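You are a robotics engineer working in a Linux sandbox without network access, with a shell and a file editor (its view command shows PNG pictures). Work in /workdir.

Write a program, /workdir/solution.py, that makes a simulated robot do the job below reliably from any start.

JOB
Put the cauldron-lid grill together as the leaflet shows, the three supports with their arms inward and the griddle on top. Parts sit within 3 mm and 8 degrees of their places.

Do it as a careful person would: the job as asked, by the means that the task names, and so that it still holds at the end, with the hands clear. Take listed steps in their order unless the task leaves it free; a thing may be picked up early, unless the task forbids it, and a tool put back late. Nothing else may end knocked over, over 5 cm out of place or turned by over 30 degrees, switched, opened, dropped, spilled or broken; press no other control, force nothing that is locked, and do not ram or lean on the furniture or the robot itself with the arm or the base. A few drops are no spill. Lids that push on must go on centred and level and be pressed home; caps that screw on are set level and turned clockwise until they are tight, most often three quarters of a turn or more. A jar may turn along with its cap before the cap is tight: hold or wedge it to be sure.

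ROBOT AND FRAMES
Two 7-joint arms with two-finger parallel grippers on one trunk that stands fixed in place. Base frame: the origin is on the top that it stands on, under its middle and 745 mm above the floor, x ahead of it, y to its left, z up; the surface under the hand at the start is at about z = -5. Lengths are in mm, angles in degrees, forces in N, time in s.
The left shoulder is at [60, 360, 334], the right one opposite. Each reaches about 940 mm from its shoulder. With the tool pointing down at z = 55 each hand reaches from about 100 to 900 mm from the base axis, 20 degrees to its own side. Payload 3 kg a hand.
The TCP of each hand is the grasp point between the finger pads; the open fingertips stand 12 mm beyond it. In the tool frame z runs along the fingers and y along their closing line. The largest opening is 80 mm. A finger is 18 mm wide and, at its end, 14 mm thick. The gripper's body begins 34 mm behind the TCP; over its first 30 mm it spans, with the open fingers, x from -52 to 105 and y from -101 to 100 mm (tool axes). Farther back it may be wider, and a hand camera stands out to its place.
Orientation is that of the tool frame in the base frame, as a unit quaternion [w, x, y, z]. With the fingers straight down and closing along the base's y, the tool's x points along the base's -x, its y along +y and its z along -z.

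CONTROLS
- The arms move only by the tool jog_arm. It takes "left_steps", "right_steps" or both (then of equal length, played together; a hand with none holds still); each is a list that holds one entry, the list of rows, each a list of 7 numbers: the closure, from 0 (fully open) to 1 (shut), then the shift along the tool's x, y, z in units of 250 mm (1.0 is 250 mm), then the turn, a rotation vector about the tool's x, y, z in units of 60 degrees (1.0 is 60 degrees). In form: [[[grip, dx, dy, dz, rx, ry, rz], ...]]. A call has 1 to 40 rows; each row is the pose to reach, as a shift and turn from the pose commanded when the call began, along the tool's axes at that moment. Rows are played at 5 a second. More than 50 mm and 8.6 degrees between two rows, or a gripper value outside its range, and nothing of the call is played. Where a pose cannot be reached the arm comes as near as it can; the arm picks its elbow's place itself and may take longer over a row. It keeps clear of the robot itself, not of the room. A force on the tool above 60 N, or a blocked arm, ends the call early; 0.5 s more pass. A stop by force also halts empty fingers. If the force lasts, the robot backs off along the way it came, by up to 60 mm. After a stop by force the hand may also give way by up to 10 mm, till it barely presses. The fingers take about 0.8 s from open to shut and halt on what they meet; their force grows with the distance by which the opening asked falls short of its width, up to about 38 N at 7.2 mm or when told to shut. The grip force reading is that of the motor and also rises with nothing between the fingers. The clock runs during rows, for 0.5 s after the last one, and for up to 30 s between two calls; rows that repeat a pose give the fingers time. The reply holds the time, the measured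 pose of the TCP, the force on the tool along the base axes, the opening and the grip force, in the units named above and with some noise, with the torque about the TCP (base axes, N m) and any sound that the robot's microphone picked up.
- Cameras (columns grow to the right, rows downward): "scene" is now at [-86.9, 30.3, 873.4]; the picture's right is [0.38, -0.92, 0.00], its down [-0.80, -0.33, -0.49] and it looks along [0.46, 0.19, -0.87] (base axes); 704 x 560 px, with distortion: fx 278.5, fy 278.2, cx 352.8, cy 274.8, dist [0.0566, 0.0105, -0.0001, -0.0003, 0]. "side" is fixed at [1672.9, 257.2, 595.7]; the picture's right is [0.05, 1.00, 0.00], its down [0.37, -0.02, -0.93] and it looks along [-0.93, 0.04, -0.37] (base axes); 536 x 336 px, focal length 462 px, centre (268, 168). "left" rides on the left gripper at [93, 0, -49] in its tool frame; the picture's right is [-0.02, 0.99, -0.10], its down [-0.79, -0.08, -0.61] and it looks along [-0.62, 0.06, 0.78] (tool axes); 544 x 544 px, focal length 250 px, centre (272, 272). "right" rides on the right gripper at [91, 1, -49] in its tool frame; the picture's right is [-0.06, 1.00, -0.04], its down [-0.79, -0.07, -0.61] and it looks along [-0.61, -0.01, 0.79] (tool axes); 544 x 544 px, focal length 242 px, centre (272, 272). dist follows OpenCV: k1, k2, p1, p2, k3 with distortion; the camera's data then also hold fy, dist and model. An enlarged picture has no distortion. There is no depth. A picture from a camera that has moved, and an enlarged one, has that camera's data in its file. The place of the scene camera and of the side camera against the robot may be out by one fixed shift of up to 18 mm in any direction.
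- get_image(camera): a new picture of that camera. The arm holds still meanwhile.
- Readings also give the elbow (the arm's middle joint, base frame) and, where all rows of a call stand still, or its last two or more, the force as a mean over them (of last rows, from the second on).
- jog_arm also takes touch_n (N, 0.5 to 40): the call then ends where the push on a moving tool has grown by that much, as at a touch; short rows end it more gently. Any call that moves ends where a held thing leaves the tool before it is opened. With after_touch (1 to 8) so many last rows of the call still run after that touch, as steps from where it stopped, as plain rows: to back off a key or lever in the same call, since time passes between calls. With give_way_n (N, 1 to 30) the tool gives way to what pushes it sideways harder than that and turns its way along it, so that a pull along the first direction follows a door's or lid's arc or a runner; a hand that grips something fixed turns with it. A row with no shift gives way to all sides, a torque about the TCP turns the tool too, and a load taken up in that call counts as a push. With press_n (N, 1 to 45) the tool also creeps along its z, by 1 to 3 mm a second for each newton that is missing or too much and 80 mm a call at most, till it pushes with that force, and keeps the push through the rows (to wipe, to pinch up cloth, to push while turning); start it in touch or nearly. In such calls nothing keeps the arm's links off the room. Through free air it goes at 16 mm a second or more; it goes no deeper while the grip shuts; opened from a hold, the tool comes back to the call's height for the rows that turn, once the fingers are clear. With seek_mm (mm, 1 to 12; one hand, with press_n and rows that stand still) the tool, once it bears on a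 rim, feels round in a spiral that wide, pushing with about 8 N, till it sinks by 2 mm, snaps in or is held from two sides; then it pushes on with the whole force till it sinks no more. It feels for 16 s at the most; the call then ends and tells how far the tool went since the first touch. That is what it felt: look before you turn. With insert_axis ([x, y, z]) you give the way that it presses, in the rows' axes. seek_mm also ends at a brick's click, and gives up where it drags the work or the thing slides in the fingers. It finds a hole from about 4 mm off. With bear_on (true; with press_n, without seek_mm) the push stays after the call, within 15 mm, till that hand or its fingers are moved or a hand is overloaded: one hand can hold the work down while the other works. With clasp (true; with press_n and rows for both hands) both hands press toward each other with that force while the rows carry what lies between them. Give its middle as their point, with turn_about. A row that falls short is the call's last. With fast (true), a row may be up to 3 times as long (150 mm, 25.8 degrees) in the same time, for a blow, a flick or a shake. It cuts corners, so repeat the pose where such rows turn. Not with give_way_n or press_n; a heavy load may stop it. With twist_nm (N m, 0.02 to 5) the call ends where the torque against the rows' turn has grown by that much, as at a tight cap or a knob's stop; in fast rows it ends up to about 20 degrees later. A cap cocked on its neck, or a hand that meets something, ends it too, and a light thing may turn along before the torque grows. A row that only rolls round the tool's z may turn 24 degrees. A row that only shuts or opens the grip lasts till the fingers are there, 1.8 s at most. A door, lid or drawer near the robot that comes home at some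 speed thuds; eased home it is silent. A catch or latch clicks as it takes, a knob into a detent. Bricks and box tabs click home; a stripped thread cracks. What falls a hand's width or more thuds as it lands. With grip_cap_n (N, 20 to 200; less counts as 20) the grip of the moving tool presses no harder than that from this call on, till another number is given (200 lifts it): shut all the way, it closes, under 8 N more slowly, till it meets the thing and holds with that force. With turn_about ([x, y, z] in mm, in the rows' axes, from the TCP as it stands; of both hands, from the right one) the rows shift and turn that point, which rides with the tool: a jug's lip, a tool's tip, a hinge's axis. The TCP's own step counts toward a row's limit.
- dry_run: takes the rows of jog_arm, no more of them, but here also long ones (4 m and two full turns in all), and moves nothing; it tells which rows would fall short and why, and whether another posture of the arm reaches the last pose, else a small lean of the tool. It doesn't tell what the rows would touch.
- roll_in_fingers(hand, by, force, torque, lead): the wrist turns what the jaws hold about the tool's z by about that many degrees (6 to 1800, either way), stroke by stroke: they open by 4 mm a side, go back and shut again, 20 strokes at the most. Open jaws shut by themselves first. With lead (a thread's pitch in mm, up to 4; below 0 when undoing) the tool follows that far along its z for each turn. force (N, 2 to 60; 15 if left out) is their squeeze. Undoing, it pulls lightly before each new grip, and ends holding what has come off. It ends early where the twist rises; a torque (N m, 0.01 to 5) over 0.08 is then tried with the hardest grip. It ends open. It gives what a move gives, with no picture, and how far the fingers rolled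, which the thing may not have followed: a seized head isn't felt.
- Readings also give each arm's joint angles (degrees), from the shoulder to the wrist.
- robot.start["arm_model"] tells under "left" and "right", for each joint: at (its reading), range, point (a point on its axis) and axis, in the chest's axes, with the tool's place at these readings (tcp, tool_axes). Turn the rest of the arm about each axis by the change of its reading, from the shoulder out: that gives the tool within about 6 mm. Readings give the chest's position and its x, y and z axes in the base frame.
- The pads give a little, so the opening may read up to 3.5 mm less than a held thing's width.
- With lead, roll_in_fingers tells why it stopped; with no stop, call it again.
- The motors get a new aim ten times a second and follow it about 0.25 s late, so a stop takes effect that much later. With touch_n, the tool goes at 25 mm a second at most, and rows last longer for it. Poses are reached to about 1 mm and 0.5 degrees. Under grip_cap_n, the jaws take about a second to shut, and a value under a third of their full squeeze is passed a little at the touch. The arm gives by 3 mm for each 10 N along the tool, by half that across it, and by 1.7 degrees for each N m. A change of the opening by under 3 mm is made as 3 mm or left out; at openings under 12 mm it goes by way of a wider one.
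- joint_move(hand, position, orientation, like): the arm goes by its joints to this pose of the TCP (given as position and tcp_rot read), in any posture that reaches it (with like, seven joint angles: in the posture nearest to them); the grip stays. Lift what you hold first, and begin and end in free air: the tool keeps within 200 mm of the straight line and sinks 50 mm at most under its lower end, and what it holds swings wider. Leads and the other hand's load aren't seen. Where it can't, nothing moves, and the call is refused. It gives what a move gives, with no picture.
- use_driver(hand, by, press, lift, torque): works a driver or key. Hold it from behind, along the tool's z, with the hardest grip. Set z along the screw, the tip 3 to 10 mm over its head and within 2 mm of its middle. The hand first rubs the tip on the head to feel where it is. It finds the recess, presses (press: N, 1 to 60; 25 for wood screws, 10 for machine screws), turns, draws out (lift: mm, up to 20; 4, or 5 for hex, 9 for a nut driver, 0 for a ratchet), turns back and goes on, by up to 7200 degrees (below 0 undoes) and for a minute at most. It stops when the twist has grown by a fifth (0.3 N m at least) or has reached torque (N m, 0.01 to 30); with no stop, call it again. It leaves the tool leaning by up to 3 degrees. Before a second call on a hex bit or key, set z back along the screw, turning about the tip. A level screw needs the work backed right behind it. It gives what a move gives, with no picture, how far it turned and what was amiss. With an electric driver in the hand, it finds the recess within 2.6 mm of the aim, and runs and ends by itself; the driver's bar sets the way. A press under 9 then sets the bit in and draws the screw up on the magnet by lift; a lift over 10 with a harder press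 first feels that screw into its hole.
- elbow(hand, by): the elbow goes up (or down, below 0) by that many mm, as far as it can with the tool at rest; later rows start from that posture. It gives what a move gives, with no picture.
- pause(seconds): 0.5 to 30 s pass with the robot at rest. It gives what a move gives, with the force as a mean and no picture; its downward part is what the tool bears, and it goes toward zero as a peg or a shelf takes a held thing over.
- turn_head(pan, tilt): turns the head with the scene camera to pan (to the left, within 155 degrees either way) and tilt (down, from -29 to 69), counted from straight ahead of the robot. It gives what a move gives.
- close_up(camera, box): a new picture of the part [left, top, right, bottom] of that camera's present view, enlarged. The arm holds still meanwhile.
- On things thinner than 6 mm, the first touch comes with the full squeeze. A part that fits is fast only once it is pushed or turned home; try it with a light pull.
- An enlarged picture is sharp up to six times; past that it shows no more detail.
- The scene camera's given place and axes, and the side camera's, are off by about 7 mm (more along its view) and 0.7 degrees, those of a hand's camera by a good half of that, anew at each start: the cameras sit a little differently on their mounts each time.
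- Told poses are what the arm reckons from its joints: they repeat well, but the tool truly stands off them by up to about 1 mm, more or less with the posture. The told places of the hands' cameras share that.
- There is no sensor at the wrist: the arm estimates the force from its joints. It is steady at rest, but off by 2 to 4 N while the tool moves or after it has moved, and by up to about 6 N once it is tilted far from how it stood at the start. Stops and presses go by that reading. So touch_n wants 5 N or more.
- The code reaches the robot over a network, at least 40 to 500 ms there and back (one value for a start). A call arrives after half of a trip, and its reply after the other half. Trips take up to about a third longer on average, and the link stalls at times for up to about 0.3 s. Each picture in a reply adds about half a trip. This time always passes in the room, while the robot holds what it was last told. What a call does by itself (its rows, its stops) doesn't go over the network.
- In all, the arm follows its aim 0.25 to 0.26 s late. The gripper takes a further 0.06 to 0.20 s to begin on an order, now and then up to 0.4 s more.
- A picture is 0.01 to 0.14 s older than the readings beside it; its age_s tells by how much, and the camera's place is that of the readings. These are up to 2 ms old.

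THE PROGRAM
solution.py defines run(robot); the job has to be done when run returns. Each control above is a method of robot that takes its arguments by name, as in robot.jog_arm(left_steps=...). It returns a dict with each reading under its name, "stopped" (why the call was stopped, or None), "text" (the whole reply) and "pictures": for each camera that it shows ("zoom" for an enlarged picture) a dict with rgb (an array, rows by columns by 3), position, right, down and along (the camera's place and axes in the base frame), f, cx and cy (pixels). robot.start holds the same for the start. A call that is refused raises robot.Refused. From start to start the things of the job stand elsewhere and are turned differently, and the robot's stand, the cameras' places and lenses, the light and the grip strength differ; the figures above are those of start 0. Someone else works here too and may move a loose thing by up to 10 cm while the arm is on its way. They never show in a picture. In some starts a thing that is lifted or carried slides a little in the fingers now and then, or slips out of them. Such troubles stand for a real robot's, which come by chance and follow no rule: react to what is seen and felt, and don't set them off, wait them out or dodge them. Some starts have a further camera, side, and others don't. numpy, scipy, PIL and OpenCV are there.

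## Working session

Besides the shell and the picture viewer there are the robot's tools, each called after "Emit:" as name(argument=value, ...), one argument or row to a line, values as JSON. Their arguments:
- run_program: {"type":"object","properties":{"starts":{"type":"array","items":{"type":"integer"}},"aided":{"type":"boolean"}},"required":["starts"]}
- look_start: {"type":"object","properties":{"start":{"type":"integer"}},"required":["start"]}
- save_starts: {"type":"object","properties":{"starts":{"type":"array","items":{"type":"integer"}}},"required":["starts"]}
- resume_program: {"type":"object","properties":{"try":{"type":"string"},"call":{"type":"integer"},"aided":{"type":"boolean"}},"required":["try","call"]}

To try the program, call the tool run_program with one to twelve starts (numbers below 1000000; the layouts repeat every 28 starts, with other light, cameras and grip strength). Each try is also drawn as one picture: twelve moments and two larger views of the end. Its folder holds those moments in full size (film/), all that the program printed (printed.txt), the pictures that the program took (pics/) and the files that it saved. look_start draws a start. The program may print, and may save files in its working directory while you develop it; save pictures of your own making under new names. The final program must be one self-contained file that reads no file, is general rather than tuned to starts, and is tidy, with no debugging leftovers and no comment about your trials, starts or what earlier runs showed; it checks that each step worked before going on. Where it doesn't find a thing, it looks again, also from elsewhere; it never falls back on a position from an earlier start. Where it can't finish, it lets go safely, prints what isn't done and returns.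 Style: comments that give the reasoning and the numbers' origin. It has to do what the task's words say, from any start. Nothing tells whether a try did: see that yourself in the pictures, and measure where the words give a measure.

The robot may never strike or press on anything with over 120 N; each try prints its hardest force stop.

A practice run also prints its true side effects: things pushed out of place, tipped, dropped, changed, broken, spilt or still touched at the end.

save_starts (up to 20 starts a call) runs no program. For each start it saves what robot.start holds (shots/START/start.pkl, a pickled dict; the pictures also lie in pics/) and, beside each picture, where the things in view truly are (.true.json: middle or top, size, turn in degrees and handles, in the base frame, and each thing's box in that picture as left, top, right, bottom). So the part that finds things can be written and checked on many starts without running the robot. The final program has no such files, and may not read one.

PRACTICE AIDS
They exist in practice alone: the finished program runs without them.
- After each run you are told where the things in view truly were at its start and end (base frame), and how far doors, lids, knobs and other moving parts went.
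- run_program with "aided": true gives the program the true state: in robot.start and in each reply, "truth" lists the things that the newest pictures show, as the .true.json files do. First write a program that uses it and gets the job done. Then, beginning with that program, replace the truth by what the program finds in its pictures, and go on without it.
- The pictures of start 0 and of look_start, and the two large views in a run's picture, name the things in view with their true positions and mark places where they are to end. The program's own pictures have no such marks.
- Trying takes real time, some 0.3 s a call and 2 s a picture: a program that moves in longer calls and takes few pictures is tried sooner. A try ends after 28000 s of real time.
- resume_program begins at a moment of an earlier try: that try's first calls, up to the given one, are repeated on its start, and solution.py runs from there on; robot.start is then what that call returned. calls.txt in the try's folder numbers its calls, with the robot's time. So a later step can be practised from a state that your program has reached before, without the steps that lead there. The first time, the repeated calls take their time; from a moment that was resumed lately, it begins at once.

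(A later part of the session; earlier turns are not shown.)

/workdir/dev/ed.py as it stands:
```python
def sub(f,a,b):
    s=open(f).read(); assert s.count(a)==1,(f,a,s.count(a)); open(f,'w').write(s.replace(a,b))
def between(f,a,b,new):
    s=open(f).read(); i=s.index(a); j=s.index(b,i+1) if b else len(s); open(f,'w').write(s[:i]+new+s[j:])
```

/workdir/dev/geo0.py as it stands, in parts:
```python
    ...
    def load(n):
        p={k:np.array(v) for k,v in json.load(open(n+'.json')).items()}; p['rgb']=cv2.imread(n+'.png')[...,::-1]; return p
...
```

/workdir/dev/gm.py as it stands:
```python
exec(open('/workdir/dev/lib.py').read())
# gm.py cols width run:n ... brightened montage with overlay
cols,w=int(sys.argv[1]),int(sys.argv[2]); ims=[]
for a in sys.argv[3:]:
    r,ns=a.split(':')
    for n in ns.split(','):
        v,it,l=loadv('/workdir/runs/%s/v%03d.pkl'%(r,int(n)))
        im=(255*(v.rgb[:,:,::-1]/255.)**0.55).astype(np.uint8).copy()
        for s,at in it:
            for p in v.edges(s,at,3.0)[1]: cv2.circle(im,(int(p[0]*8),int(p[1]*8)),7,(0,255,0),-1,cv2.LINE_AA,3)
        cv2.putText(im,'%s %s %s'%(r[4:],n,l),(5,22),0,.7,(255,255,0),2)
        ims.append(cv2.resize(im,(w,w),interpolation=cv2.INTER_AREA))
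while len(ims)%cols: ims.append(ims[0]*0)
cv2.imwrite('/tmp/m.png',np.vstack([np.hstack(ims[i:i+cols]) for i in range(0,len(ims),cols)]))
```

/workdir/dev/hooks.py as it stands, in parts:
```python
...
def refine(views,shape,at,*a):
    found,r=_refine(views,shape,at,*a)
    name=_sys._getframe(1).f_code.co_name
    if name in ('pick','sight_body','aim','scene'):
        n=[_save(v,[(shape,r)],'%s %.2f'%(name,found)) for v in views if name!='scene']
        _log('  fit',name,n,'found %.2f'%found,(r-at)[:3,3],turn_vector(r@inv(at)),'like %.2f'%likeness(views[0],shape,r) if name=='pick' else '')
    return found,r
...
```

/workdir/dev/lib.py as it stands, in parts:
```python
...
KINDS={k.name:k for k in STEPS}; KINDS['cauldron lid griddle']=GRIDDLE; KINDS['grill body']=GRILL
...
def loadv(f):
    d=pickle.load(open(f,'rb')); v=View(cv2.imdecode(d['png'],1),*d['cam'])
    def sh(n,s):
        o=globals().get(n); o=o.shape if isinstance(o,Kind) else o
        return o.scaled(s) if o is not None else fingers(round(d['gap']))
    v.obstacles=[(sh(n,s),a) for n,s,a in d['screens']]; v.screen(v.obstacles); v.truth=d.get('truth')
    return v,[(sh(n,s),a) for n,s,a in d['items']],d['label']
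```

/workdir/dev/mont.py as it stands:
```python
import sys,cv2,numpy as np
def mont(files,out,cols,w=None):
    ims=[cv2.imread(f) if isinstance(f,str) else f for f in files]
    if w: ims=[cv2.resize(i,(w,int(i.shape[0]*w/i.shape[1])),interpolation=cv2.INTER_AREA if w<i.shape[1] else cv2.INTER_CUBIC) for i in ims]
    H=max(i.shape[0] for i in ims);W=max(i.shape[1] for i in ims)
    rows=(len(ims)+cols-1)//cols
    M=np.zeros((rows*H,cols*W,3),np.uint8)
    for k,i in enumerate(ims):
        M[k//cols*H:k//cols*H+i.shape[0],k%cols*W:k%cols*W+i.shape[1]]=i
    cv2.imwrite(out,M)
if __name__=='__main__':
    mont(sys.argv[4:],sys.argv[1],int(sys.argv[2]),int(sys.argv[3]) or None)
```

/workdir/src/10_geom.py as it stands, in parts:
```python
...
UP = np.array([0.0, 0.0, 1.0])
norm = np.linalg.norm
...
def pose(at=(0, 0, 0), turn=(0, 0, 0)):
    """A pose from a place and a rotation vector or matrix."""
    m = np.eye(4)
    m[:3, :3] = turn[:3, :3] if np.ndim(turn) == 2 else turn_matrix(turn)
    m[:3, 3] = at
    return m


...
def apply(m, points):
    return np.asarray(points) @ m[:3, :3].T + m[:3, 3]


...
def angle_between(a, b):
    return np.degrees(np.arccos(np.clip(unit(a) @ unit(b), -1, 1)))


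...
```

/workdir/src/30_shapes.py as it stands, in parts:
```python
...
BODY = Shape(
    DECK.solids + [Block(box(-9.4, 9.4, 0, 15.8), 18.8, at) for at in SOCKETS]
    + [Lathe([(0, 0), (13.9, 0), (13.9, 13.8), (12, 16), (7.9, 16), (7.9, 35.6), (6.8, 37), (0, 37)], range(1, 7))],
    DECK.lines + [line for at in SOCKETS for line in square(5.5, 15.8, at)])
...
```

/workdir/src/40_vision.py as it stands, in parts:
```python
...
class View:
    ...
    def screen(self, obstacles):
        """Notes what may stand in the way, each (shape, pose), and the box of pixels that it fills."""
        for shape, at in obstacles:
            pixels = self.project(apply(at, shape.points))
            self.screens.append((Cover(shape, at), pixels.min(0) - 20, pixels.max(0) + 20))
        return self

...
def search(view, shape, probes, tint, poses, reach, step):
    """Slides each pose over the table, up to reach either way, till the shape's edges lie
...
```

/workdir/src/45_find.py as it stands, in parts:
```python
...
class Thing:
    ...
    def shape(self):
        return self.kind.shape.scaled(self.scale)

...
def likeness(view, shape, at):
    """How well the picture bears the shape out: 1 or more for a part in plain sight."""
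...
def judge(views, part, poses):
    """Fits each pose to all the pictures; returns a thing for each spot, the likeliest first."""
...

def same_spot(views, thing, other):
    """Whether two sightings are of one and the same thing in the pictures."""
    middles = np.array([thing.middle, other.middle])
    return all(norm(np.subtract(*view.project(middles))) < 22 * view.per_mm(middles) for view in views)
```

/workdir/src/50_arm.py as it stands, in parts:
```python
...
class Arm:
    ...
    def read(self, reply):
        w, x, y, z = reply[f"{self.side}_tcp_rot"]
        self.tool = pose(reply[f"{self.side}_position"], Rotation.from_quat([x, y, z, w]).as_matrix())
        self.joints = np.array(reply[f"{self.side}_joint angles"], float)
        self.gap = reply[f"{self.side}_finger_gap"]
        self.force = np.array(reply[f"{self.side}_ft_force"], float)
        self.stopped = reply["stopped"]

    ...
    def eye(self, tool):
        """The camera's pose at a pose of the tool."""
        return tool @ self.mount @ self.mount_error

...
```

```bash
cd /workdir; for s in 0 2 5 6; do echo == $s; grep -v '^$' runs/019_start$s/printed.txt | grep -E 'SETBACK|seated|lowered|END|grill is|Not put|TOUCH|survey|find .* \[[0-9]+, ' | cut -c1-200; done
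```

```text
== 0
[ 168] survey 1 [('port', 1.15), ('port', 1.15), ('port', 1.15), ('ring', 1.14), (' pan', 1.01), ('ddle', 0.9), (' cap', 0.88), ('head', 0.78)] leaflet True
[ 199]   find drip pan [2, 3] [1.15, 1.07] 1.11 [239.7  50.1   6. ] tilt 0; off [-0.  0.  0.]
[ 242]   lowered True [-0.1  0.3  0.5]
[ 257]   find drip pan [9, 10] [1.13, 1.25] 1.19 [424.2 188.3  47.5] tilt 0; 0.00 [438.5 188.    5.7] tilt 0; off [0. 0. 1.]
[ 257]  seated True [0.8 0.3 0.2] tilt 0.1 yaw -0
[ 281]   find burner head [11, 12] [0.8, 0.81] 0.81 [590.8 318.8   5.8] tilt 0; off [ 1. -0.  0.]
[ 320]   lowered True [-0.1 -0.3  0.4]
[ 335]   find burner head [19, 20] [1.0, 0.97] 0.99 [424.8 187.6  63.4] tilt 0; 0.00 [400.1 170.8   6.1] tilt 2; off [ 1. -0. -0.]
[ 335]  seated True [-0.   0.1 -1. ] tilt 0.2 yaw -45
[ 348]   find flame ring [21, 22] [1.3, 1.28] 1.29 [688.6 265.4   6.2] tilt 0; off [ 1. -1.  1.]
[ 390]   lowered True [ 0.3 -0.1  0.2]
[ 406]   find flame ring [29, 30] [1.33, 1.32] 1.33 [424.1 187.4  94.7] tilt 0; 0.00 [403.8 187.6   6.2] tilt 0; off [ 1. -1.  0.]
[ 406]  seated True [-0.2 -0.3 -0.8] tilt 0.4 yaw -45
[ 421]   find burner cap [31, 32] [0.7, 0.83] 0.77 [776.3 340.4   1. ] tilt 9; off [-0. -1. -4.]
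[ 430] SETBACK the burner cap has moved
[ 444]   find burner cap [34, 35] [0.29, 0.51] 0.40 [818.4 335.3   5.4] tilt 17; 0.04 [774.9 339.5   0.1] tilt 9; off [-14.  -5.   9.]
[ 455]   find burner cap [36, 37] [1.18, 1.09] 1.13 [835.4 339.6  -5.1] tilt 3; 0.06 [774.9 341.3  -0.2] tilt 9; off [ 1. -0. -1.]
[ 467]   find burner cap [38, 39] [1.27, 1.41] 1.34 [835.1 339.4  -4.2] tilt 1; off [ 1. -1. -1.]
[ 508]   lowered True [-0.4 -0.2 -0.2]
[ 524]   find burner cap [46, 47] [1.35, 1.18] 1.26 [424.5 186.4 108.3] tilt 1; 0.00 [436.  207.9  -3.7] tilt 0; off [ 0. -1. -1.]
[ 524]  seated True [ 0.2 -1.3 -0.6] tilt 0.6 yaw -45
[ 547]   find lid support [48, 49] [1.17, 1.1] 1.14 [ 76.6 127.6   6.6] tilt 3; 0.43 [ 59.  144.   13.3] tilt 3; off [1. 0. 1.]
[ 596]   lowered True [-0.4  0.1  0.1]
[ 611]   find lid support [56, 57] [0.91, 0.49] 0.70 [384.  268.7  46.7] tilt 1; 0.49 [372.4 290.5   4.7] tilt 3; 0.36 [403.6 272.8   7.1] tilt 4; 0.32 [392.7 284.4   9.7] tilt 2; off [-0.  1.  1.]
[ 611]  seated True [-0.7  0.1 -0.6] tilt 1.0 yaw 0
[ 623]   find lid support [58, 59] [1.2, 1.19] 1.20 [121.  162.9   6.9] tilt 3; off [-0. -1.  2.]
[ 681]   lowered True [ 0.4  0.7 -0.1]
[ 696]   find lid support [66, 67] [0.83, 0.64] 0.74 [513.2 181.9  47.2] tilt 1; 0.51 [532.  182.2   9. ] tilt 4; 0.24 [504.2 207.7   7.8] tilt 4; 0.21 [491.7 182.9   7.1] tilt 3; off [ 1. -0.  2.]
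[ 696]  seated True [-0.8 -0.1 -0.1] tilt 0.5 yaw 2
[ 708]   find lid support [68, 69] [1.18, 1.18] 1.18 [165.7 198.7   6.3] tilt 3; 0.34 [139.5 210.5   5.4] tilt 4; off [ 1. -0.  1.]
[ 759]   lowered True [ 0.5 -0.2  0.5]
[ 774]   find lid support [76, 77] [1.05, 1.04] 1.05 [373.4 112.9  47.3] tilt 0; 0.41 [353.  119.6   3.2] tilt 5; 0.41 [357.9  86.8   5.3] tilt 4; off [-1.  0.  1.]
[ 774]  seated True [-0.2  0.   0.3] tilt 0.1 yaw 1
[ 797]   find griddle [78, 79] [1.02, 0.85] 0.94 [593.9 474.6   5.5] tilt 1; 0.21 [612.6 481.8   4.1] tilt 6; off [1. 1. 0.]
[ 837]   lowered True [-0.  -0.1  0.7]
[ 850]   find griddle [85, 86] [0.96, 0.98] 0.97 [423.7 188.  137.6] tilt 0; 0.17 [443.  183.4   4.7] tilt 2; off [1. 0. 0.]
[ 850]  seated True [-0.7  0.8 -0.2] tilt 0.2 yaw -0
The grill is together.
[ 858] END cpu 90
== 2
[ 166] survey 1 [('ring', 1.23), ('port', 1.15), ('port', 1.15), ('port', 1.12), (' cap', 1.09), ('ddle', 0.96), ('head', 0.95), (' pan', 0.95)] leaflet True
[ 201]   find drip pan [2, 3] [0.79, 0.85] 0.82 [242.1  -8.3   6.8] tilt 0; off [ 0. -0. -1.]
[ 211] SETBACK the drip pan has moved
[ 226]   find drip pan [5, 6] [0.12, 0.05] 0.09 [277.   -4.7   6.2] tilt 9; 0.08 [217.3  33.3   4.5] tilt 6; off [ 64. -65.  -1.]
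[ 241]   find drip pan [7, 8] [0.69, 0.88] 0.79 [212.8  62.1   6.7] tilt 0; 0.14 [187.5  42.6   7. ] tilt 2; off [-0.  0. -1.]
[ 259]   find drip pan [9, 10] [0.84, 1.12] 0.98 [212.5  62.1   7.2] tilt 0; off [-0.  0. -0.]
[ 313]   lowered True [0.2 0.4 0.4]
[ 328]   find drip pan [16, 17] [1.16, 0.99] 1.07 [500.3 -13.1  49.1] tilt 0; 0.00 [509.4   2.5   6.3] tilt 0; off [-1. -0.  1.]
[ 328]  seated True [-0.9  0.6  0.5] tilt 0.2 yaw 135
[ 341]   find burner head [18, 19] [0.95, 1.08] 1.01 [682.7   6.9   7.4] tilt 0; off [-0. -0.  0.]
[ 385]   lowered True [ 0.2  0.  -0.6]
[ 398]   find burner head [26, 27] [0.91, 0.92] 0.92 [499.2 -12.9  65.3] tilt 0; 0.00 [484.9 -10.   -3.2] tilt 0; off [-1.  0. -1.]
[ 398]  seated True [ 0.4 -0.1 -0.6] tilt 0.3 yaw 165
[ 419]   find flame ring [28, 29] [1.21, 1.23] 1.22 [859.2 114.4   7.2] tilt 0; off [ 0.  0. -0.]
[ 469]   lowered True [-0.4 -0.1 -0. ]
[ 482]   find flame ring [36, 37] [1.26, 1.17] 1.21 [499.1 -13.1  96.8] tilt 0; 0.00 [520.5  -9.8   6.5] tilt 0; off [ 0. -0. -0.]
[ 482]  seated True [ 1.5  0.1 -0.2] tilt 0.2 yaw 119
[ 496]   find burner cap [38, 39] [1.05, 1.3] 1.17 [757.4  30.3   6.9] tilt 1; off [-0.  0. -1.]
[ 539]   lowered True [-0.  -0.1 -0.5]
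[ 552]   find burner cap [46, 47] [1.27, 1.17] 1.22 [498.7 -11.8 110.2] tilt 1; 0.00 [514.5  -0.8   6.6] tilt 0; off [-0.  0. -2.]
[ 552]  seated True [ 1.3 -1.4 -0.5] tilt 1.3 yaw 150
[ 572]   find lid support [48, 49] [1.1, 1.12] 1.11 [223.9 180.8   7.8] tilt 4; 0.49 [209.3 194.2  10.2] tilt 4; 0.35 [249.2 195.2   9.6] tilt 4; off [-0. -0.  1.]
[ 625]   lowered True [0.3 0.3 0.2]
[ 641]   find lid support [56, 57] [1.17, 1.17] 1.17 [558.6  56.3  49.2] tilt 0; 0.40 [569.9  47.8   8.5] tilt 1; 0.36 [542.6  34.9   8.7] tilt 3; 0.32 [570.9  75.7   8.7] tilt 2; off [-1. -1.  0.]
[ 641]  seated True [-0.7  0.3  0.6] tilt 0.2 yaw 0
[ 653]   find lid support [58, 59] [1.16, 1.31] 1.24 [279.3 181.9   7.8] tilt 4; 0.39 [267.3 180.4   5.1] tilt 7; 0.36 [298.6 163.8   6.7] tilt 4; off [-1. -1.  1.]
[ 704]   lowered True [-0.1 -0.1  0.1]
[ 722]   find lid support [66, 67] [1.16, 1.15] 1.15 [409.3   3.8  49.3] tilt 0; 0.37 [418.1  27.3   4.2] tilt 2; 0.35 [388.2  14.8   6.5] tilt 4; 0.27 [402.7 -10.4   6.2] tilt 1; off [-0. -0.  0.]
[ 722]  seated True [-0.9 -0.2  0.5] tilt 0.4 yaw -1
[ 735]   find lid support [68, 69] [1.07, 1.19] 1.13 [163.8 177.5   8.4] tilt 4; 0.36 [188.7 175.1   7.3] tilt 4; 0.34 [150.8 160.3   7.4] tilt 5; 0.22 [165.6 206.8   5.2] tilt 4; off [-1. -0.  1.]
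[ 793]   lowered True [ 0.1 -0.6 -0.3]
[ 808]   find lid support [76, 77] [1.08, 1.09] 1.08 [ 529.4 -100.3   49. ] tilt 0; 0.32 [ 542.3 -125.8    8.8] tilt 2; 0.30 [539.7 -96.1   6.5] tilt 3; 0.28 [ 525.6 -117.6    5.5] tilt 3; off [-1. -1
[ 808]  seated True [ 0.3 -0.   0.2] tilt 0.1 yaw 0
[ 828]   find griddle [78, 79] [0.98, 0.99] 0.99 [743.7 222.5   6.5] tilt 0; 0.20 [740.9 202.4   5.3] tilt 6; off [-0.  1. -1.]
[ 869]   lowered True [ 0.1 -1.   0.6]
[ 881]   find griddle [85, 86] [0.9, 0.94] 0.92 [500.4 -13.8 140.7] tilt 0; 0.15 [495.5  -1.9   2. ] tilt 5; off [-0.  0. -0.]
[ 881]  seated True [0.1 1.1 0.8] tilt 0.3 yaw 135
The grill is together.
[ 890] END cpu 96
== 5
[ 174] survey 1 [(' cap', 1.31), ('port', 1.18), ('port', 1.17), ('port', 1.16), ('ddle', 1.05), (' pan', 0.93), ('ring', 0.92), ('head', 0.88)] leaflet True
[ 205]   find drip pan [2, 3] [0.9, 0.84] 0.87 [323.6 -60.9   1.2] tilt 0; off [-0.  0.  0.]
[ 253]   lowered True [0.7 0.2 0.3]
[ 270]   find drip pan [9, 10] [0.79, 1.21] 1.00 [425.4 175.   37.8] tilt 0; 0.36 [391.5 145.2   2.4] tilt 9; off [ 0. -1. -0.]
[ 270]  seated True [-0.  -0.7 -0.2] tilt 0.1 yaw -0
[ 285]   find burner head [11, 12] [0.99, 0.92] 0.96 [614.9 259.1   1. ] tilt 1; 0.21 [598.3 255.9   1. ] tilt 24; off [-0. -1. -0.]
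[ 328]   lowered True [ 0.   0.1 -0.2]
[ 346]   find burner head [19, 20] [0.99, 0.83] 0.91 [425.5 175.4  52.4] tilt 0; 0.00 [419.  172.7   2.2] tilt 0; off [ 0. -1. -1.]
[ 346]  seated True [ 0.4 -0.4 -0.8] tilt 0.4 yaw 0
[ 360]   find flame ring [21, 22] [1.17, 1.15] 1.16 [712.8 283.9   1.5] tilt 0; 0.16 [698.4 267.    1.4] tilt 21; off [ 1. -1.  0.]
[ 408]   lowered True [-0.2 -0.2 -0.4]
[ 426]   find flame ring [29, 30] [1.18, 1.17] 1.17 [425.9 175.3  80.3] tilt 0; 0.00 [443.4 193.4   2.4] tilt 0; off [-0. -1.  0.]
[ 426]  seated True [ 0.9 -0.9 -0.9] tilt 0.2 yaw -45
[ 442]   find burner cap [31, 32] [1.18, 1.35] 1.26 [756.9 339.9   1.4] tilt 1; off [ 0. -1. -1.]
[ 489]   lowered True [-0.5 -0.1 -0.1]
[ 505]   find burner cap [39, 40] [1.31, 1.1] 1.20 [425.1 175.3  92.3] tilt 1; 0.00 [431.1 193.3  -7.6] tilt 0; off [ 0. -1. -1.]
[ 505]  seated True [ 0.4 -0.5 -0.8] tilt 0.8 yaw -60
[ 530]   find lid support [41, 42] [1.16, 1.09] 1.13 [188.  101.5   1.2] tilt 3; 0.37 [165.8  83.2   2.8] tilt 7; 0.32 [209.5 113.2  -1.3] tilt 3; 0.29 [184.6 121.5   1.7] tilt 3; off [ 0. -1.  1.]
[ 600]   lowered True [-0.3  0.3  0.6]
[ 620]   find lid support [49, 50] [1.02, 1.1] 1.06 [381.2 245.4  39. ] tilt 2; 0.51 [365.1 269.2   3.1] tilt 3; 0.37 [404.1 247.8   7.2] tilt 4; 0.14 [383.6 222.1   0. ] tilt 3; off [-0. -0.  1.]
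[ 620]  seated True [ 0.6 -0.1  1.5] tilt 1.9 yaw -0
[ 634]   find lid support [51, 52] [1.14, 1.06] 1.10 [231.5 128.3   2.2] tilt 4; 0.29 [232.4 155.    1.1] tilt 5; 0.25 [254.2 142.6   1.1] tilt 4; off [-0. -1.  1.]
[ 696]   lowered True [ 0.3 -0.   0.3]
[ 714]   find lid support [59, 60] [1.21, 1.04] 1.13 [505.  178.6  37.9] tilt 0; 0.45 [519.7 179.6   0.9] tilt 2; 0.24 [485.1 178.4  -0.7] tilt 2; off [-0.  0.  0.]
[ 714]  seated True [-0.3  0.1  0.1] tilt 0.2 yaw 0
[ 730]   find lid support [61, 62] [1.15, 1.21] 1.18 [144.3  75.4   1.5] tilt 4; 0.35 [153.5  88.3   1.1] tilt 6; 0.23 [123.8  90.8   3.4] tilt 3; off [-0. -1.  1.]
[ 795]   lowered True [-0.2  0.1 -0.2]
[ 813]   find lid support [69, 70] [1.14, 1.02] 1.08 [385.5 104.9  38.7] tilt 0; 0.39 [382.7 127.8   2.1] tilt 5; 0.29 [411.   83.4   4.1] tilt 5; off [-0. -0.  1.]
[ 813]  seated True [-0.4 -0.9  0.6] tilt 0.6 yaw 0
[ 836]   find griddle [71, 72] [1.07, 0.89] 0.98 [689.9 474.5   1.2] tilt 0; 0.19 [711.  477.2  -3.4] tilt 5; off [ 1. -1. -0.]
[ 893]   lowered True [-0.6 -0.7  0.6]
[ 908]   find griddle [78, 79] [0.89, 0.91] 0.90 [424.9 173.8 118.7] tilt 0; 0.05 [404.1 194.7   2.1] tilt 1; off [-0. -0. -1.]
[ 908]  seated True [-1.2 -1.1 -0.1] tilt 0.1 yaw 0
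The grill is together.
[ 917] END cpu 92
== 6
[ 179] survey 1 [('port', 1.18), ('port', 1.17), ('port', 1.14), (' cap', 1.06), (' pan', 1.05), ('ring', 0.99), ('ddle', 0.97), ('head', 0.9)] leaflet True
[ 212]   find drip pan [2, 3] [0.93, 0.83] 0.88 [259.3 -34.9   4. ] tilt 1; off [-1.  0. -1.]
[ 225]     l n10 ->[259.8 -35.3  21.6] err [ 0.7 -0.4 -0.2] rot 0.4 gap 54.0 F [1. 1. 1.] T stopped in row 10 (left hand): TOUCH 
[ 264]   lowered True [0.7 0.  0.7]
[ 281]   find drip pan [9, 10] [0.78, 1.05] 0.92 [561.4  91.6  44.8] tilt 1; 0.00 [548.2  95.7   3.4] tilt 0; off [-0.  1. -0.]
[ 281]  seated True [-1.   1.1  0.9] tilt 0.4 yaw -1
[ 297]   find burner head [11, 12] [0.8, 1.09] 0.95 [750.9  54.7   4.1] tilt 0; off [ 0. -0. -2.]
[ 339]   lowered True [-0.1  0.  -0.2]
[ 354]   find burner head [19, 20] [0.87, 1.13] 1.00 [562.1  91.2  60. ] tilt 0; 0.00 [564.8  99.5   4.1] tilt 0; off [-1.  0. -2.]
[ 354]  seated True [-0.2  0.8 -0.8] tilt 0.2 yaw -15
[ 368]   find flame ring [21, 22] [1.01, 1.13] 1.07 [889.7  85.8   4.7] tilt 0; off [-0. -0. -1.]
[ 421]   lowered True [ 0.  -0.2  0.2]
[ 439]   find flame ring [29, 30] [0.91, 1.13] 1.02 [561.1  90.7  90.5] tilt 0; 0.00 [544.4  70.5   4.2] tilt 0; off [-1. -0. -1.]
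[ 439]  seated True [-1.5 -0.3 -0.9] tilt 0.3 yaw 30
[ 460]   find burner cap [31, 32] [1.2, 1.1] 1.15 [706.6 133.8   4.2] tilt 1; off [-0. -0. -2.]
[ 514]   lowered True [0.2 0.1 0.3]
[ 528]   find burner cap [39, 40] [1.12, 1.1] 1.11 [561.1  91.4 104.2] tilt 1; 0.00 [543.9  79.5   4.2] tilt 0; off [-1.  0. -2.]
[ 528]  seated True [-1.9  0.5 -0.2] tilt 1.1 yaw -15
[ 542]   find lid support [41, 42] [1.11, 1.01] 1.06 [340.  154.4   5.1] tilt 3; 0.40 [356.7 162.4   4.2] tilt 5; 0.24 [315.  135.7   3. ] tilt 4; off [ 0.  0. -0.]
[ 592]   lowered True [ 0.1  0.  -0.4]
[ 610]   find lid support [49, 50] [1.02, 1.19] 1.10 [545.6 177.7  44.1] tilt 0; 0.43 [549.1 177.1   5.2] tilt 2; off [-1. -1. -1.]
[ 610]  seated True [-0.9  0.3 -1.2] tilt 0.3 yaw 0
[ 634]   find lid support [51, 52] [1.17, 1.06] 1.11 [285.4 143.7   4.4] tilt 3; 0.33 [259.2 164.4   5.6] tilt 4; 0.28 [263.6 134.6   2. ] tilt 2; off [-1. -0. -1.]
[ 694]   lowered True [ 0.4 -0.   0.1]
[ 712]   find lid support [59, 60] [1.06, 1.09] 1.07 [646.2  60.3  44.2] tilt 0; 0.38 [647.1  81.3   1. ] tilt 5; 0.20 [663.9  80.7   4.4] tilt 4; off [-1. -1. -1.]
[ 712]  seated True [ 0.1 -0.1  0.5] tilt 0.2 yaw 0
[ 725]   find lid support [61, 62] [1.18, 1.12] 1.15 [230.5 134.7   4.4] tilt 3; 0.38 [251.6 133.    3. ] tilt 5; off [-1. -0.  0.]
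[ 784]   lowered True [ 0.6 -0.1 -0. ]
[ 799]   find lid support [69, 70] [1.18, 1.13] 1.16 [494.4  32.5  44.4] tilt 4; 0.42 [477.7  21.8   4.3] tilt 4; 0.32 [505.1  50.9   3.6] tilt 2; off [ 0. -0. -1.]
[ 799]  seated True [0.2 0.1 0.5] tilt 3.6 yaw -0
[ 822]   find griddle [71, 72] [0.97, 0.94] 0.95 [859.1 219.4   4.4] tilt 0; 0.23 [870.4 235.8   3.3] tilt 6; off [ 0.  0. -2.]
[ 882]   lowered True [ 0.6 -0.6  1.1]
[ 896]   find griddle [78, 79] [0.89, 1.0] 0.94 [563.8  91.3 132.9] tilt 0; 0.16 [544.8  99.4   3.5] tilt 1; off [-1.  1. -1.]
[ 896]  seated True [ 1.4 -0.3  0.8] tilt 0.4 yaw -0
The grill is together.
[ 903] END cpu 105
```

View /workdir/runs/019_start6/film.png

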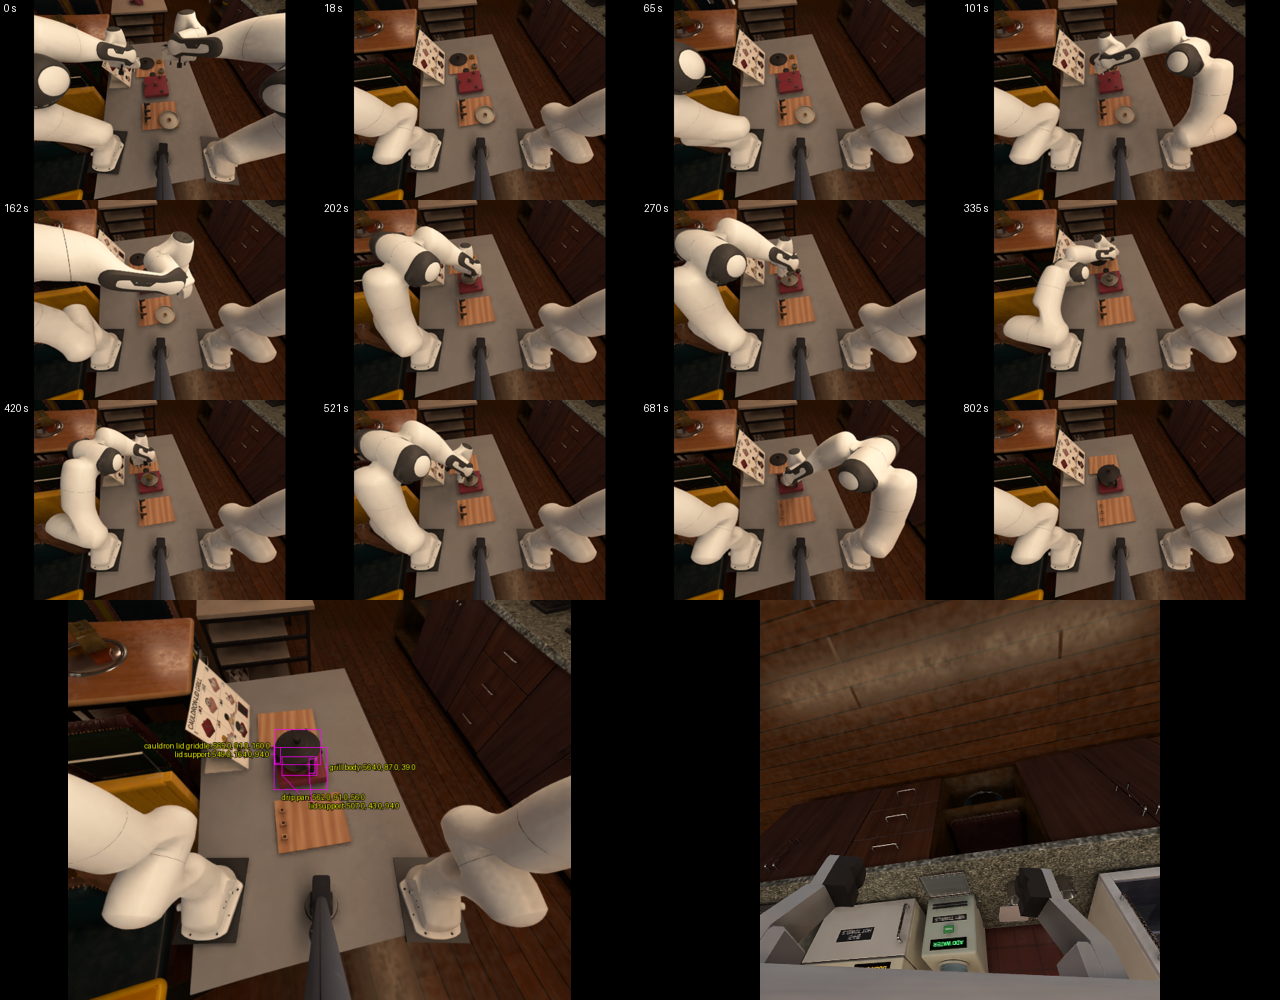

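```bash
cd /workdir && python3 dev/gm.py 4 400 019_start0:31,32,56,57 019_start6:75,76,78,79 && grep -v '^$' runs/019_start6/printed.txt | sed -n '/STEP griddle/,$p' | cut -c1-170
```

```text
[ 801] STEP griddle
[ 803]     r n3 ->[537.8 -27.  450. ] err [-0.4  0.2  0.1] rot 0.1 gap 79.4 F [-1.  0. -1.]   
[ 813]     l n6 ->[822.7 219.2 148.2] err [0.1 0.8 0.1] rot 0.3 gap 79.7 F [ 0.  2. -1.]   
[ 813]     travel left [10. 55.  1. 61. -1. 64. 11.]
[ 817]     l n6 ->[784.1 227.2 350. ] err [ 0.2  0.3 -1.1] rot 0.1 gap 79.7 F [ 1.  1. -0.]   
[ 820]     l n6 ->[823.5 153.7 128. ] err [-0.2  0.6  0.5] rot 0.1 gap 79.7 F [ 1.  2. -2.]   
[ 820]     travel left [ 19.  59.  -2.  58. -11.  61.  83.]
[ 822]   find griddle [71, 72] [0.97, 0.94] 0.95 [859.1 219.4   4.4] tilt 0; 0.23 [870.4 235.8   3.3] tilt 6; off [ 0.  0. -2.]
[ 824]  plan griddle left cost 12.5 width 28.3 pitch -10 yaw 30 seat [ 0.    0.   88.45] [ -0.  -0. -30.]
[ 825]     l n6 ->[784.7 165.  350. ] err [-1.3 -0.8 -0.6] rot 0.2 gap 79.7 F [ 2.  1. -2.]   
[ 828]     l n4 ->[858.5 219.2 200.8] err [-0.8 -0.6  0.1] rot 0.2 gap 79.7 F [ 0.  1. -1.]   
[ 828]     travel left [11. 55.  0. 55. -8. 63. 44.]
[ 830]     l n4 ->[858.5 219.2 110.8] err [-0.3  0.9  0.3] rot 0.5 gap 45.6 F [ 1.  0. -2.] T  
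[ 831]   fit pick [73] found 0.51 [-0.13 -0.18 -0.27] [ 0.02 -0.01  0.  ] like 1.00
[ 832]     l n1 ->[858.3 219.1  95.6] err [-0.3 -0.6 -0.1] rot 0.2 gap 45.6 F [1. 1. 0.] T  
[ 834]     l n9 ->[858.3 219.1  50.6] err [-0.1 -0.3  0.7] rot 0.4 gap 45.6 F [ 2.  0. -1.] T  
[ 835]     l n1 ->[858.2 218.8  51.3] err [-0.1  0.   0. ] rot 0.0 gap 27.6 F [ 2.  0. -1.]   
[ 837]     l n5 ->[858.1 218.8  76.3] err [ 0.7 -0.2 -0.5] rot 0.1 gap 27.6 F [ 2.  1. -7.]   
[ 839]     l n6 ->[858.8 218.6 216.5] err [-0.7  0.  -0.4] rot 0.1 gap 27.6 F [-1.  1. -6.]   
[ 840]     l n2 ->[858.8 218.6 216.5] err [0.9 0.1 0.1] rot 0.0 gap 27.6 F [-1.  1. -6.]   
[ 845]   held griddle 74 first 0.45 best 0.51 [ 0.59 -0.11 -0.74] [-0.38 -0.26  0.07]
[ 848]     l n1 ->[860.  219.  216.4] err [-0.3 -0.3  0.3] rot 0.2 gap 27.6 F [-1.  1. -6.]   
[ 852]     l n13 ->[562.8  90.4 215.4] err [ 0.3 -1.5  0.5] rot 0.4 gap 27.6 F [ 2.  1. -8.]   
[ 854]     l n5 ->[661.4 107.4 265.9] err [-0.5  0.5 -0.5] rot 0.2 gap 27.6 F [ 1. -0. -7.]   
[ 859]   held griddle 75 first 0.52 best 0.52 [ 0.29 -0.05  0.24] [-0.09 -0.32  0.01]
[ 862]   fit sight_body [76] found 0.69 [-0.43  1.15  0.04] [ 0.    0.   -0.05] 
[ 863]     l n1 ->[661.  108.  265.7] err [-0.3 -0.3  0.1] rot 0.2 gap 27.6 F [ 0. -0. -7.]   
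[ 865]     l n5 ->[562.5  91.7 215.5] err [ 0.1 -0.2  0.1] rot 0.3 gap 27.6 F [ 2.  0. -6.]   
[ 866]     l n1 ->[562.5  91.7 209.3] err [0.6 0.  0. ] rot 0.3 gap 27.6 F [ 1.  0. -7.]   
[ 870]   held griddle 77 first 0.54 best 0.54 [ 0.11 -0.12  0.21] [-0.01  0.02  0.01]
[ 874]     l n3 ->[562.5  91.6 197.4] err [-0.3  0.2 -0.1] rot 0.2 gap 27.6 F [ 1.  1. -7.] T  
[ 875]     l n1 ->[562.5  91.6 193.4] err [-0.1  0.2  0. ] rot 0.2 gap 27.6 F [ 0.  1. -6.] T  
[ 876]     l n1 ->[562.5  91.6 191.4] err [ 0.1 -0.6 -0.2] rot 0.3 gap 27.6 F [ 1.  2. -6.] T  
[ 879]     l n4 ->[562.5  91.6 185.4] err [-0.1  0.4 -0.6] rot 0.3 gap 27.6 F [-1.  1. -6.] T  
[ 882]     l n3 ->[562.5  91.6 178.2] err [ 0.1 -0.6  1.6] rot 0.5 gap 27.6 F [ 1.  1. -2.] T  
[ 882]   lowered True [ 0.6 -0.6  1.1]
[ 883]     l n1 ->[562.6  91.  179.8] err [-0.2 -0.1 -0.9] rot 0.6 gap 45.6 F [0. 1. 1.]   
[ 884]     l n4 ->[555.   90.2 223.3] err [-0.4  1.   0.3] rot 0.0 gap 45.6 F [ 0.  1. -1.]   
[ 886]     l n4 ->[554.6  91.2 350. ] err [-0.5 -0.2 -0.3] rot 0.2 gap 45.6 F [ 0.  1. -1.]   
[ 887]     l n1 ->[554.1  91.  349.7] err [ 0.1  0.  -0.2] rot 0.0 gap 79.7 F [ 0.  1. -0.]   
[ 889]     l n3 ->[497.3  54.7 259.3] err [-0.4  0.   0.5] rot 0.1 gap 79.7 F [ 2.  1. -1.]   
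[ 889]     travel left [ 34.   1.   4. 130. -16.  46.  78.]
[ 891]     l n3 ->[497.5  55.  350. ] err [-0.8  0.3  1. ] rot 0.2 gap 79.7 F [ 0.  0. -2.]   
[ 894]     l n2 ->[544.4 125.8 279.5] err [-0.7  0.2  0.7] rot 0.2 gap 79.7 F [ 0.  0. -1.]   
[ 894]     travel left [ 30.   2.  -4. 124.   0.  54. -34.]
[ 896]   find griddle [78, 79] [0.89, 1.0] 0.94 [563.8  91.3 132.9] tilt 0; 0.16 [544.8  99.4   3.5] tilt 1; off [-1.  1. -1.]
[ 896]  seated True [ 1.4 -0.3  0.8] tilt 0.4 yaw -0
[ 898]     l n2 ->[543.7 125.5 350. ] err [0.2 0.6 0. ] rot 0.2 gap 79.7 F [ 1.  1. -1.]   
[ 899]     l n3 ->[543.9 126.1 450. ] err [-0.4  0.3 -0.2] rot 0.2 gap 79.7 F [ 2.  0. -1.]   
The grill is together.
[ 903] END cpu 105
```

View /tmp/m.png

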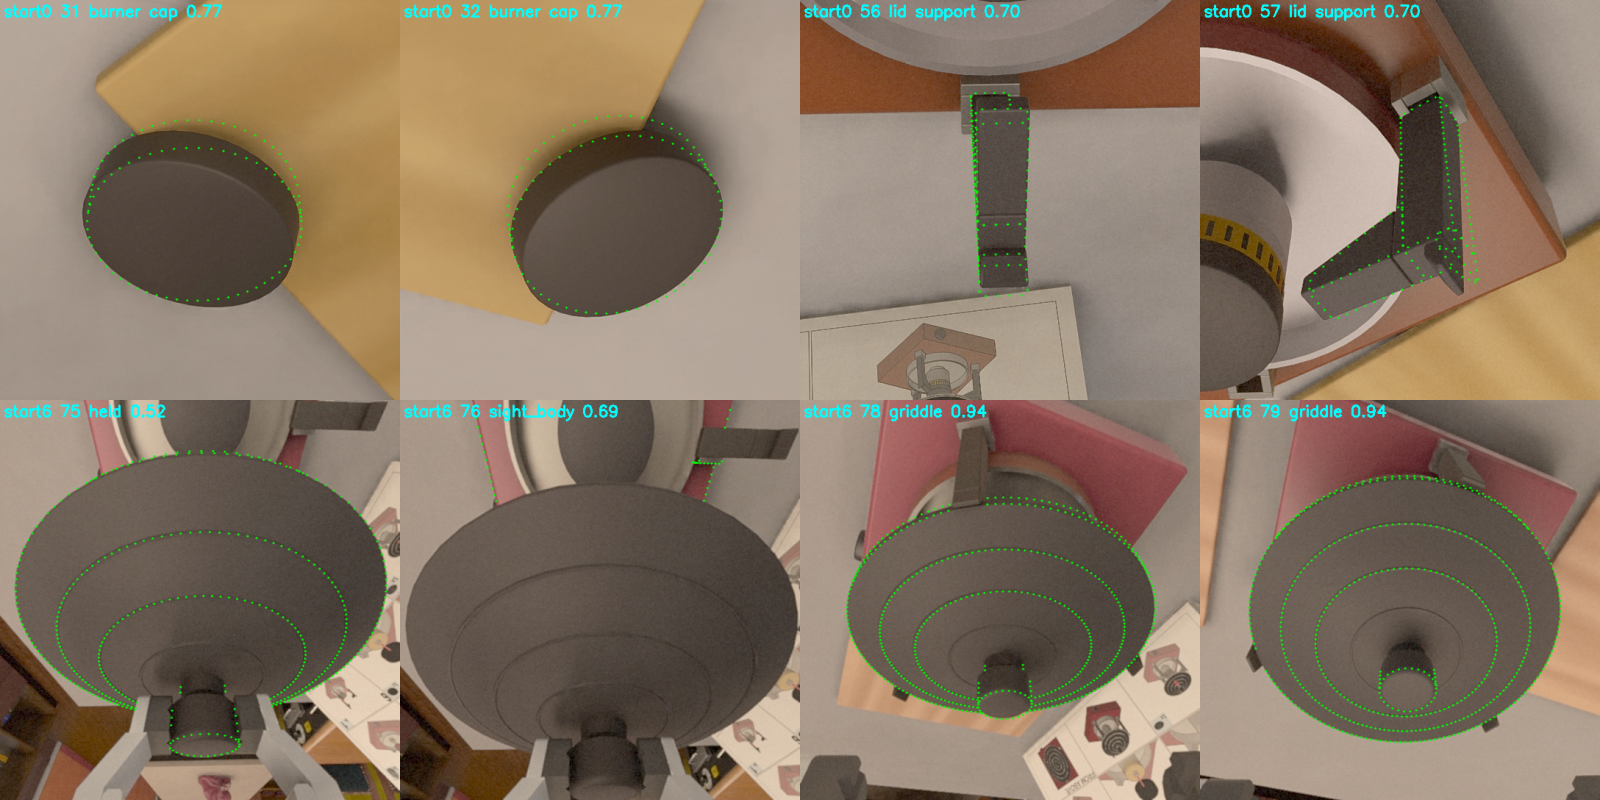

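```bash
cd /workdir && cat > dev/t10.py <<'EOF'
exec(open('/workdir/dev/lib.py').read())
for r in sys.argv[1:]:
    fs=sorted(glob.glob('/workdir/runs/%s/v*.pkl'%r))[-2:]
    vs=[]
    for f in fs:
        v,it,l=loadv(f); vs.append(v)
    g=it[0]
    body=[o for o in v.obstacles if o[0].solids is BODY.solids][0]
    for v in vs:
        v.screens=[]; v.screen([o for o in v.obstacles if o[0].solids is not BODY.solids]+[g])
    f,at=refine(vs,body[0],body[1],[3,3,1,.1,.1,1])
    f2,at2=refine(vs,body[0],at,[3,3,1,.1,.1,1])
    T={t['name']:t for t in v.truth or []}
    print(r,l,'%.2f'%f,'body shift',(at-body[1])[:3,3],(at2-at)[:3,3],'griddle-body',(g[1]-at)[:3,3]-[0,0,87.5*body[0].scale])
print(v.truth[:2])
EOF
python3 dev/t10.py 019_start0 019_start2 019_start5 019_start6
```

```text
019_start0 griddle 0.97 0.60 body shift [-0.24  0.42 -0.61] [-0.02  0.04 -0.07] griddle-body [-0.89  0.06  0.44]
019_start2 griddle 0.92 0.72 body shift [0.07 0.18 0.59] [0.01 0.01 0.1 ] griddle-body [ 0.4  -1.35  0.22]
019_start5 griddle 0.90 0.65 body shift [-0.45 -0.08 -0.69] [-0.01  0.01 -0.04] griddle-body [-0.37 -1.31  0.62]
019_start6 griddle 0.94 0.76 body shift [ 0.02 -0.32  0.26] [-0.    0.    0.04] griddle-body [1.77 0.47 0.58]
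[{'name': 'grill body', 'centre': [564.0, 87.0, 39.0], 'size': [202.0, 210.0, 88.0], 'yaw': 10.0, 'tilt': 0, 'foot_top_z': [-5.0, 82.0]}, {'name': 'drip pan', 'centre': [562.0, 91.0, 56.0], 'size': [146.0, 142.0, 22.0], 'yaw': -109.0, 'tilt': 0, 'foot_top_z': [45.0, 67.0]}]
```

```bash
cd /workdir && cat > /tmp/e.py <<'EOF'
exec(open('dev/ed.py').read())
sub('src/45_find.py','def same_spot','''def polish(views, thing):
    """Shakes a fit out of a near miss, in which some of its edges lie on their neighbours."""
    for _ in range(4):
        jolts = [pose(thing.middle + x[:3], x[3:]) @ pose(-thing.middle) for x in 4 * np.r_[np.eye(6), -np.eye(6)]]
        best = judge(views, thing, [jolt @ thing.at for jolt in jolts])[0]
        if best.found < thing.found + 0.02:
            break
        thing = best
    return thing


def same_spot''')
EOF
python3 /tmp/e.py; cat > dev/t11.py <<'EOF'
exec(open('/workdir/dev/lib.py').read())
cv2.setNumThreads(1)
for r in sys.argv[1:]:
    for line in open('/workdir/runs/%s/printed.txt'%r):
        m=re.search(r'find (.*) \[(\d+), (\d+)\]',line)
        if not m: continue
        L=[loadv('/workdir/runs/%s/v%03d.pkl'%(r,int(n))) for n in m.groups()[1:]]
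        vs=[l[0] for l in L]; sh,at=L[0][1][0]
        t=Thing(KINDS[m[1]],at,sh.scale); t.found=np.mean([likeness(v,t.shown,at) for v in vs]); t0=time.time()
        p=polish(vs,t)
        def off(t):
            P=t.shape.points; c=apply(t.at,(P.min(0)+P.max(0))/2)
            x=min((x for x in vs[-1].truth if x['name'].endswith(m[1])),key=lambda x:norm(c-x['centre']))
            return '%.2f %s tilt %.1f (%s)'%(t.found,(c-x['centre']).round(1),angle_between(t.at[:3,2],UP),x['tilt'])
        print(r[4:],m[1],m[2],off(t),'->' ,off(p) if p is not t else '','%.1fs'%(time.time()-t0))
EOF
python3 dev/t11.py 019_start0 019_start2
```

```text
start0 drip pan 2 1.11 [-0.3  0.1  0.4] tilt 0.2 (0) ->  1.1s
start0 drip pan 9 1.19 [0.2 0.3 0.8] tilt 0.1 (0) ->  1.1s
start0 burner head 11 0.81 [ 0.7 -0.3  0.2] tilt 0.3 (0) ->  0.6s
start0 burner head 19 0.99 [ 0.7 -0.3 -0.3] tilt 0.2 (0) ->  0.7s
start0 flame ring 21 1.29 [ 0.6 -0.6  0.9] tilt 0.2 (0) ->  0.5s
start0 flame ring 29 1.33 [ 1.1 -0.6  0.4] tilt 0.3 (0) ->  0.6s
start0 burner cap 31 0.77 [-0.3 -0.8 -4.4] tilt 8.9 (19) -> 1.31 [ 0.9 -0.5 -0.9] tilt 19.5 (19) 0.9s
start0 burner cap 34 0.40 [-13.9  -4.6   8.8] tilt 16.5 (0) -> 0.54 [-12.3  -3.2  13.8] tilt 7.0 (0) 1.2s
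start0 burner cap 36 1.13 [ 1.4 -0.1 -1.4] tilt 3.2 (0) -> 1.26 [ 1.5 -0.7 -0.6] tilt 1.6 (0) 0.7s
start0 burner cap 38 1.34 [ 1.3 -0.6 -0.6] tilt 0.7 (0) ->  0.5s
start0 burner cap 46 1.26 [ 0.5 -0.5 -1. ] tilt 0.7 (0) ->  0.7s
start0 lid support 48 1.14 [0.5 0.1 1.4] tilt 2.7 (3) ->  0.7s
start0 lid support 56 0.70 [-0.   0.5  1.1] tilt 0.9 (4) -> 1.19 [ 0.5 -0.5  1.3] tilt 4.4 (4) 1.6s
start0 lid support 58 1.20 [-0.  -0.8  1.6] tilt 3.0 (3) ->  0.7s
start0 lid support 66 0.74 [ 0.7 -0.5  1.6] tilt 0.6 (4) -> 1.03 [-0.6 -0.1  1.4] tilt 3.9 (4) 1.6s
start0 lid support 68 1.18 [ 0.7 -0.4  0.9] tilt 3.3 (3) ->  0.7s
start0 lid support 76 1.05 [-0.6  0.5  0.9] tilt 0.1 (0) ->  0.7s
start0 griddle 78 0.94 [0.7 0.7 0. ] tilt 0.6 (0) ->  1.2s
start0 griddle 85 0.97 [0.7 0.2 0.2] tilt 0.3 (0) ->  1.5s
start2 drip pan 2 0.82 [ 0.1 -0.3 -0.7] tilt 0.1 (0) ->  1.0s
start2 drip pan 5 0.09 [ 64.1 -64.9  -1.4] tilt 9.1 (0) -> 0.11 [ 63.9 -65.4  -0.7] tilt 10.9 (0) 2.1s
start2 drip pan 7 0.79 [-0.2  0.1 -0.8] tilt 0.2 (0) ->  0.9s
start2 drip pan 9 0.98 [-0.5  0.  -0.3] tilt 0.1 (0) ->  1.0s
start2 drip pan 16 1.07 [-0.6 -0.2  0.6] tilt 0.3 (0) -> 1.10 [-0.6 -0.2  0.6] tilt 0.3 (0) 2.2s
start2 burner head 18 1.01 [-0.3 -0.1  0.2] tilt 0.1 (0) ->  0.6s
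start2 burner head 26 0.92 [-0.9  0.2 -1. ] tilt 0.2 (0) ->  0.7s
start2 flame ring 28 1.22 [ 0.2  0.4 -0. ] tilt 0.1 (0) ->  0.5s
start2 flame ring 36 1.21 [ 0.1 -0.1 -0.4] tilt 0.2 (0) ->  0.6s
start2 burner cap 38 1.17 [-0.4  0.2 -1.4] tilt 1.4 (0) ->  0.4s
start2 burner cap 46 1.22 [-0.2  0.1 -2.1] tilt 1.4 (0) ->  0.6s
start2 lid support 48 1.11 [-0.  -0.1  0.8] tilt 4.2 (4) ->  0.7s
start2 lid support 56 1.17 [-1.3 -1.4  0.4] tilt 0.2 (0) ->  0.7s
start2 lid support 58 1.24 [-1.  -1.   0.8] tilt 4.4 (4) ->  0.7s
start2 lid support 66 1.15 [-0.4 -0.1  0.4] tilt 0.5 (0) ->  0.8s
start2 lid support 68 1.13 [-0.8 -0.4  1.3] tilt 4.4 (4) ->  0.6s
start2 lid support 76 1.08 [-1.4 -1.   0.2] tilt 0.2 (0) ->  0.8s
start2 griddle 78 0.99 [-0.2  0.6 -0.6] tilt 0.2 (0) ->  1.2s
start2 griddle 85 0.92 [-0.5  0.3 -0.4] tilt 0.3 (0) ->  1.5s
```

```bash
cd /workdir && grep -v '^$' runs/019_start0/printed.txt | sed -n '/STEP griddle/,$p' | grep -A14 'held griddle' | tail -16| cut -c1-170; python3 - <<'EOF'
import pickle
for n in (56,66,76,85):
    print([(t['centre'],t['tilt']) for t in pickle.load(open('/workdir/runs/019_start0/v%03d.pkl'%n,'rb'))['truth'] if 'support' in t['name']])
EOF
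python3 dev/gm.py 3 544 019_start0:57,67,86
```

```text
[ 828]     l n1 ->[424.1 187.8 215.8] err [ 0.3 -0.2  0. ] rot 0.6 gap 28.1 F [-2. -0. -6.]   
[ 828]   held griddle 84 first 0.65 best 0.65 [-0.03  0.08  0.03] [0.02 0.01 0.  ]
[ 830]     l n3 ->[424.1 187.9 203.8] err [-0.1  0.   1. ] rot 0.4 gap 28.1 F [ 0. -0. -4.] T  
[ 831]     l n1 ->[424.1 187.9 199.8] err [ 0.1 -0.2 -0.4] rot 0.3 gap 28.1 F [-0. -1. -4.] T  
[ 832]     l n1 ->[424.1 187.9 197.8] err [ 0.  -0.2  0.4] rot 0.4 gap 28.1 F [ 0. -0. -4.] T  
[ 834]     l n4 ->[424.1 187.9 191.8] err [-0.1 -0.1 -0.6] rot 0.3 gap 28.1 F [-1. -0. -4.] T  
[ 837]     l n3 ->[424.1 187.9 184.5] err [-0.1 -0.2  1.2] rot 0.1 gap 28.1 F [-0. -0. -4.] T  
[ 837]   lowered True [-0.  -0.1  0.7]
[ 839]     l n1 ->[424.  187.7 185.7] err [-0.1  0.1 -1. ] rot 0.0 gap 47.1 F [ 0.  0. -0.]   
[ 840]     l n4 ->[423.2 188.1 229.7] err [-0.5  0.   0.6] rot 0.0 gap 47.1 F [ 0. -0. -0.]   
[ 841]     l n3 ->[422.7 188.1 350. ] err [ 0.2  0.4 -0.5] rot 0.2 gap 47.1 F [ 1. -1. -1.]   
[ 842]     l n1 ->[422.9 188.5 349.5] err [ 0.1  0.  -0.1] rot 0.2 gap 80.0 F [ 0. -1. -1.]   
[ 843]     l n3 ->[461.6 253.4 267.1] err [ 0.2 -0.4  0.1] rot 0.6 gap 80.0 F [0. 0. 1.]   
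[ 843]     travel left [  12.  -16.   -1.  146.   14.   55. -118.]
[ 845]     l n3 ->[461.5 253.3 350. ] err [-0.3 -0.4  0.2] rot 0.1 gap 80.0 F [ 0. -1. -0.]   
[ 848]     l n2 ->[459.7 168.4 287.4] err [ 0.2 -0.1 -0.1] rot 0.3 gap 80.0 F [ 0. -1.  0.]   
[([391.0, 254.0, 96.0], 4), ([132.0, 150.0, 55.0], 3), ([176.0, 185.0, 55.0], 3)]
[([391.0, 254.0, 96.0], 4), ([497.0, 183.0, 96.0], 4), ([176.0, 185.0, 55.0], 3)]
[([391.0, 254.0, 96.0], 4), ([497.0, 183.0, 96.0], 4), ([382.0, 125.0, 97.0], 0)]
[([390.0, 256.0, 97.0], 2), ([499.0, 183.0, 97.0], 2), ([382.0, 125.0, 97.0], 0)]
```

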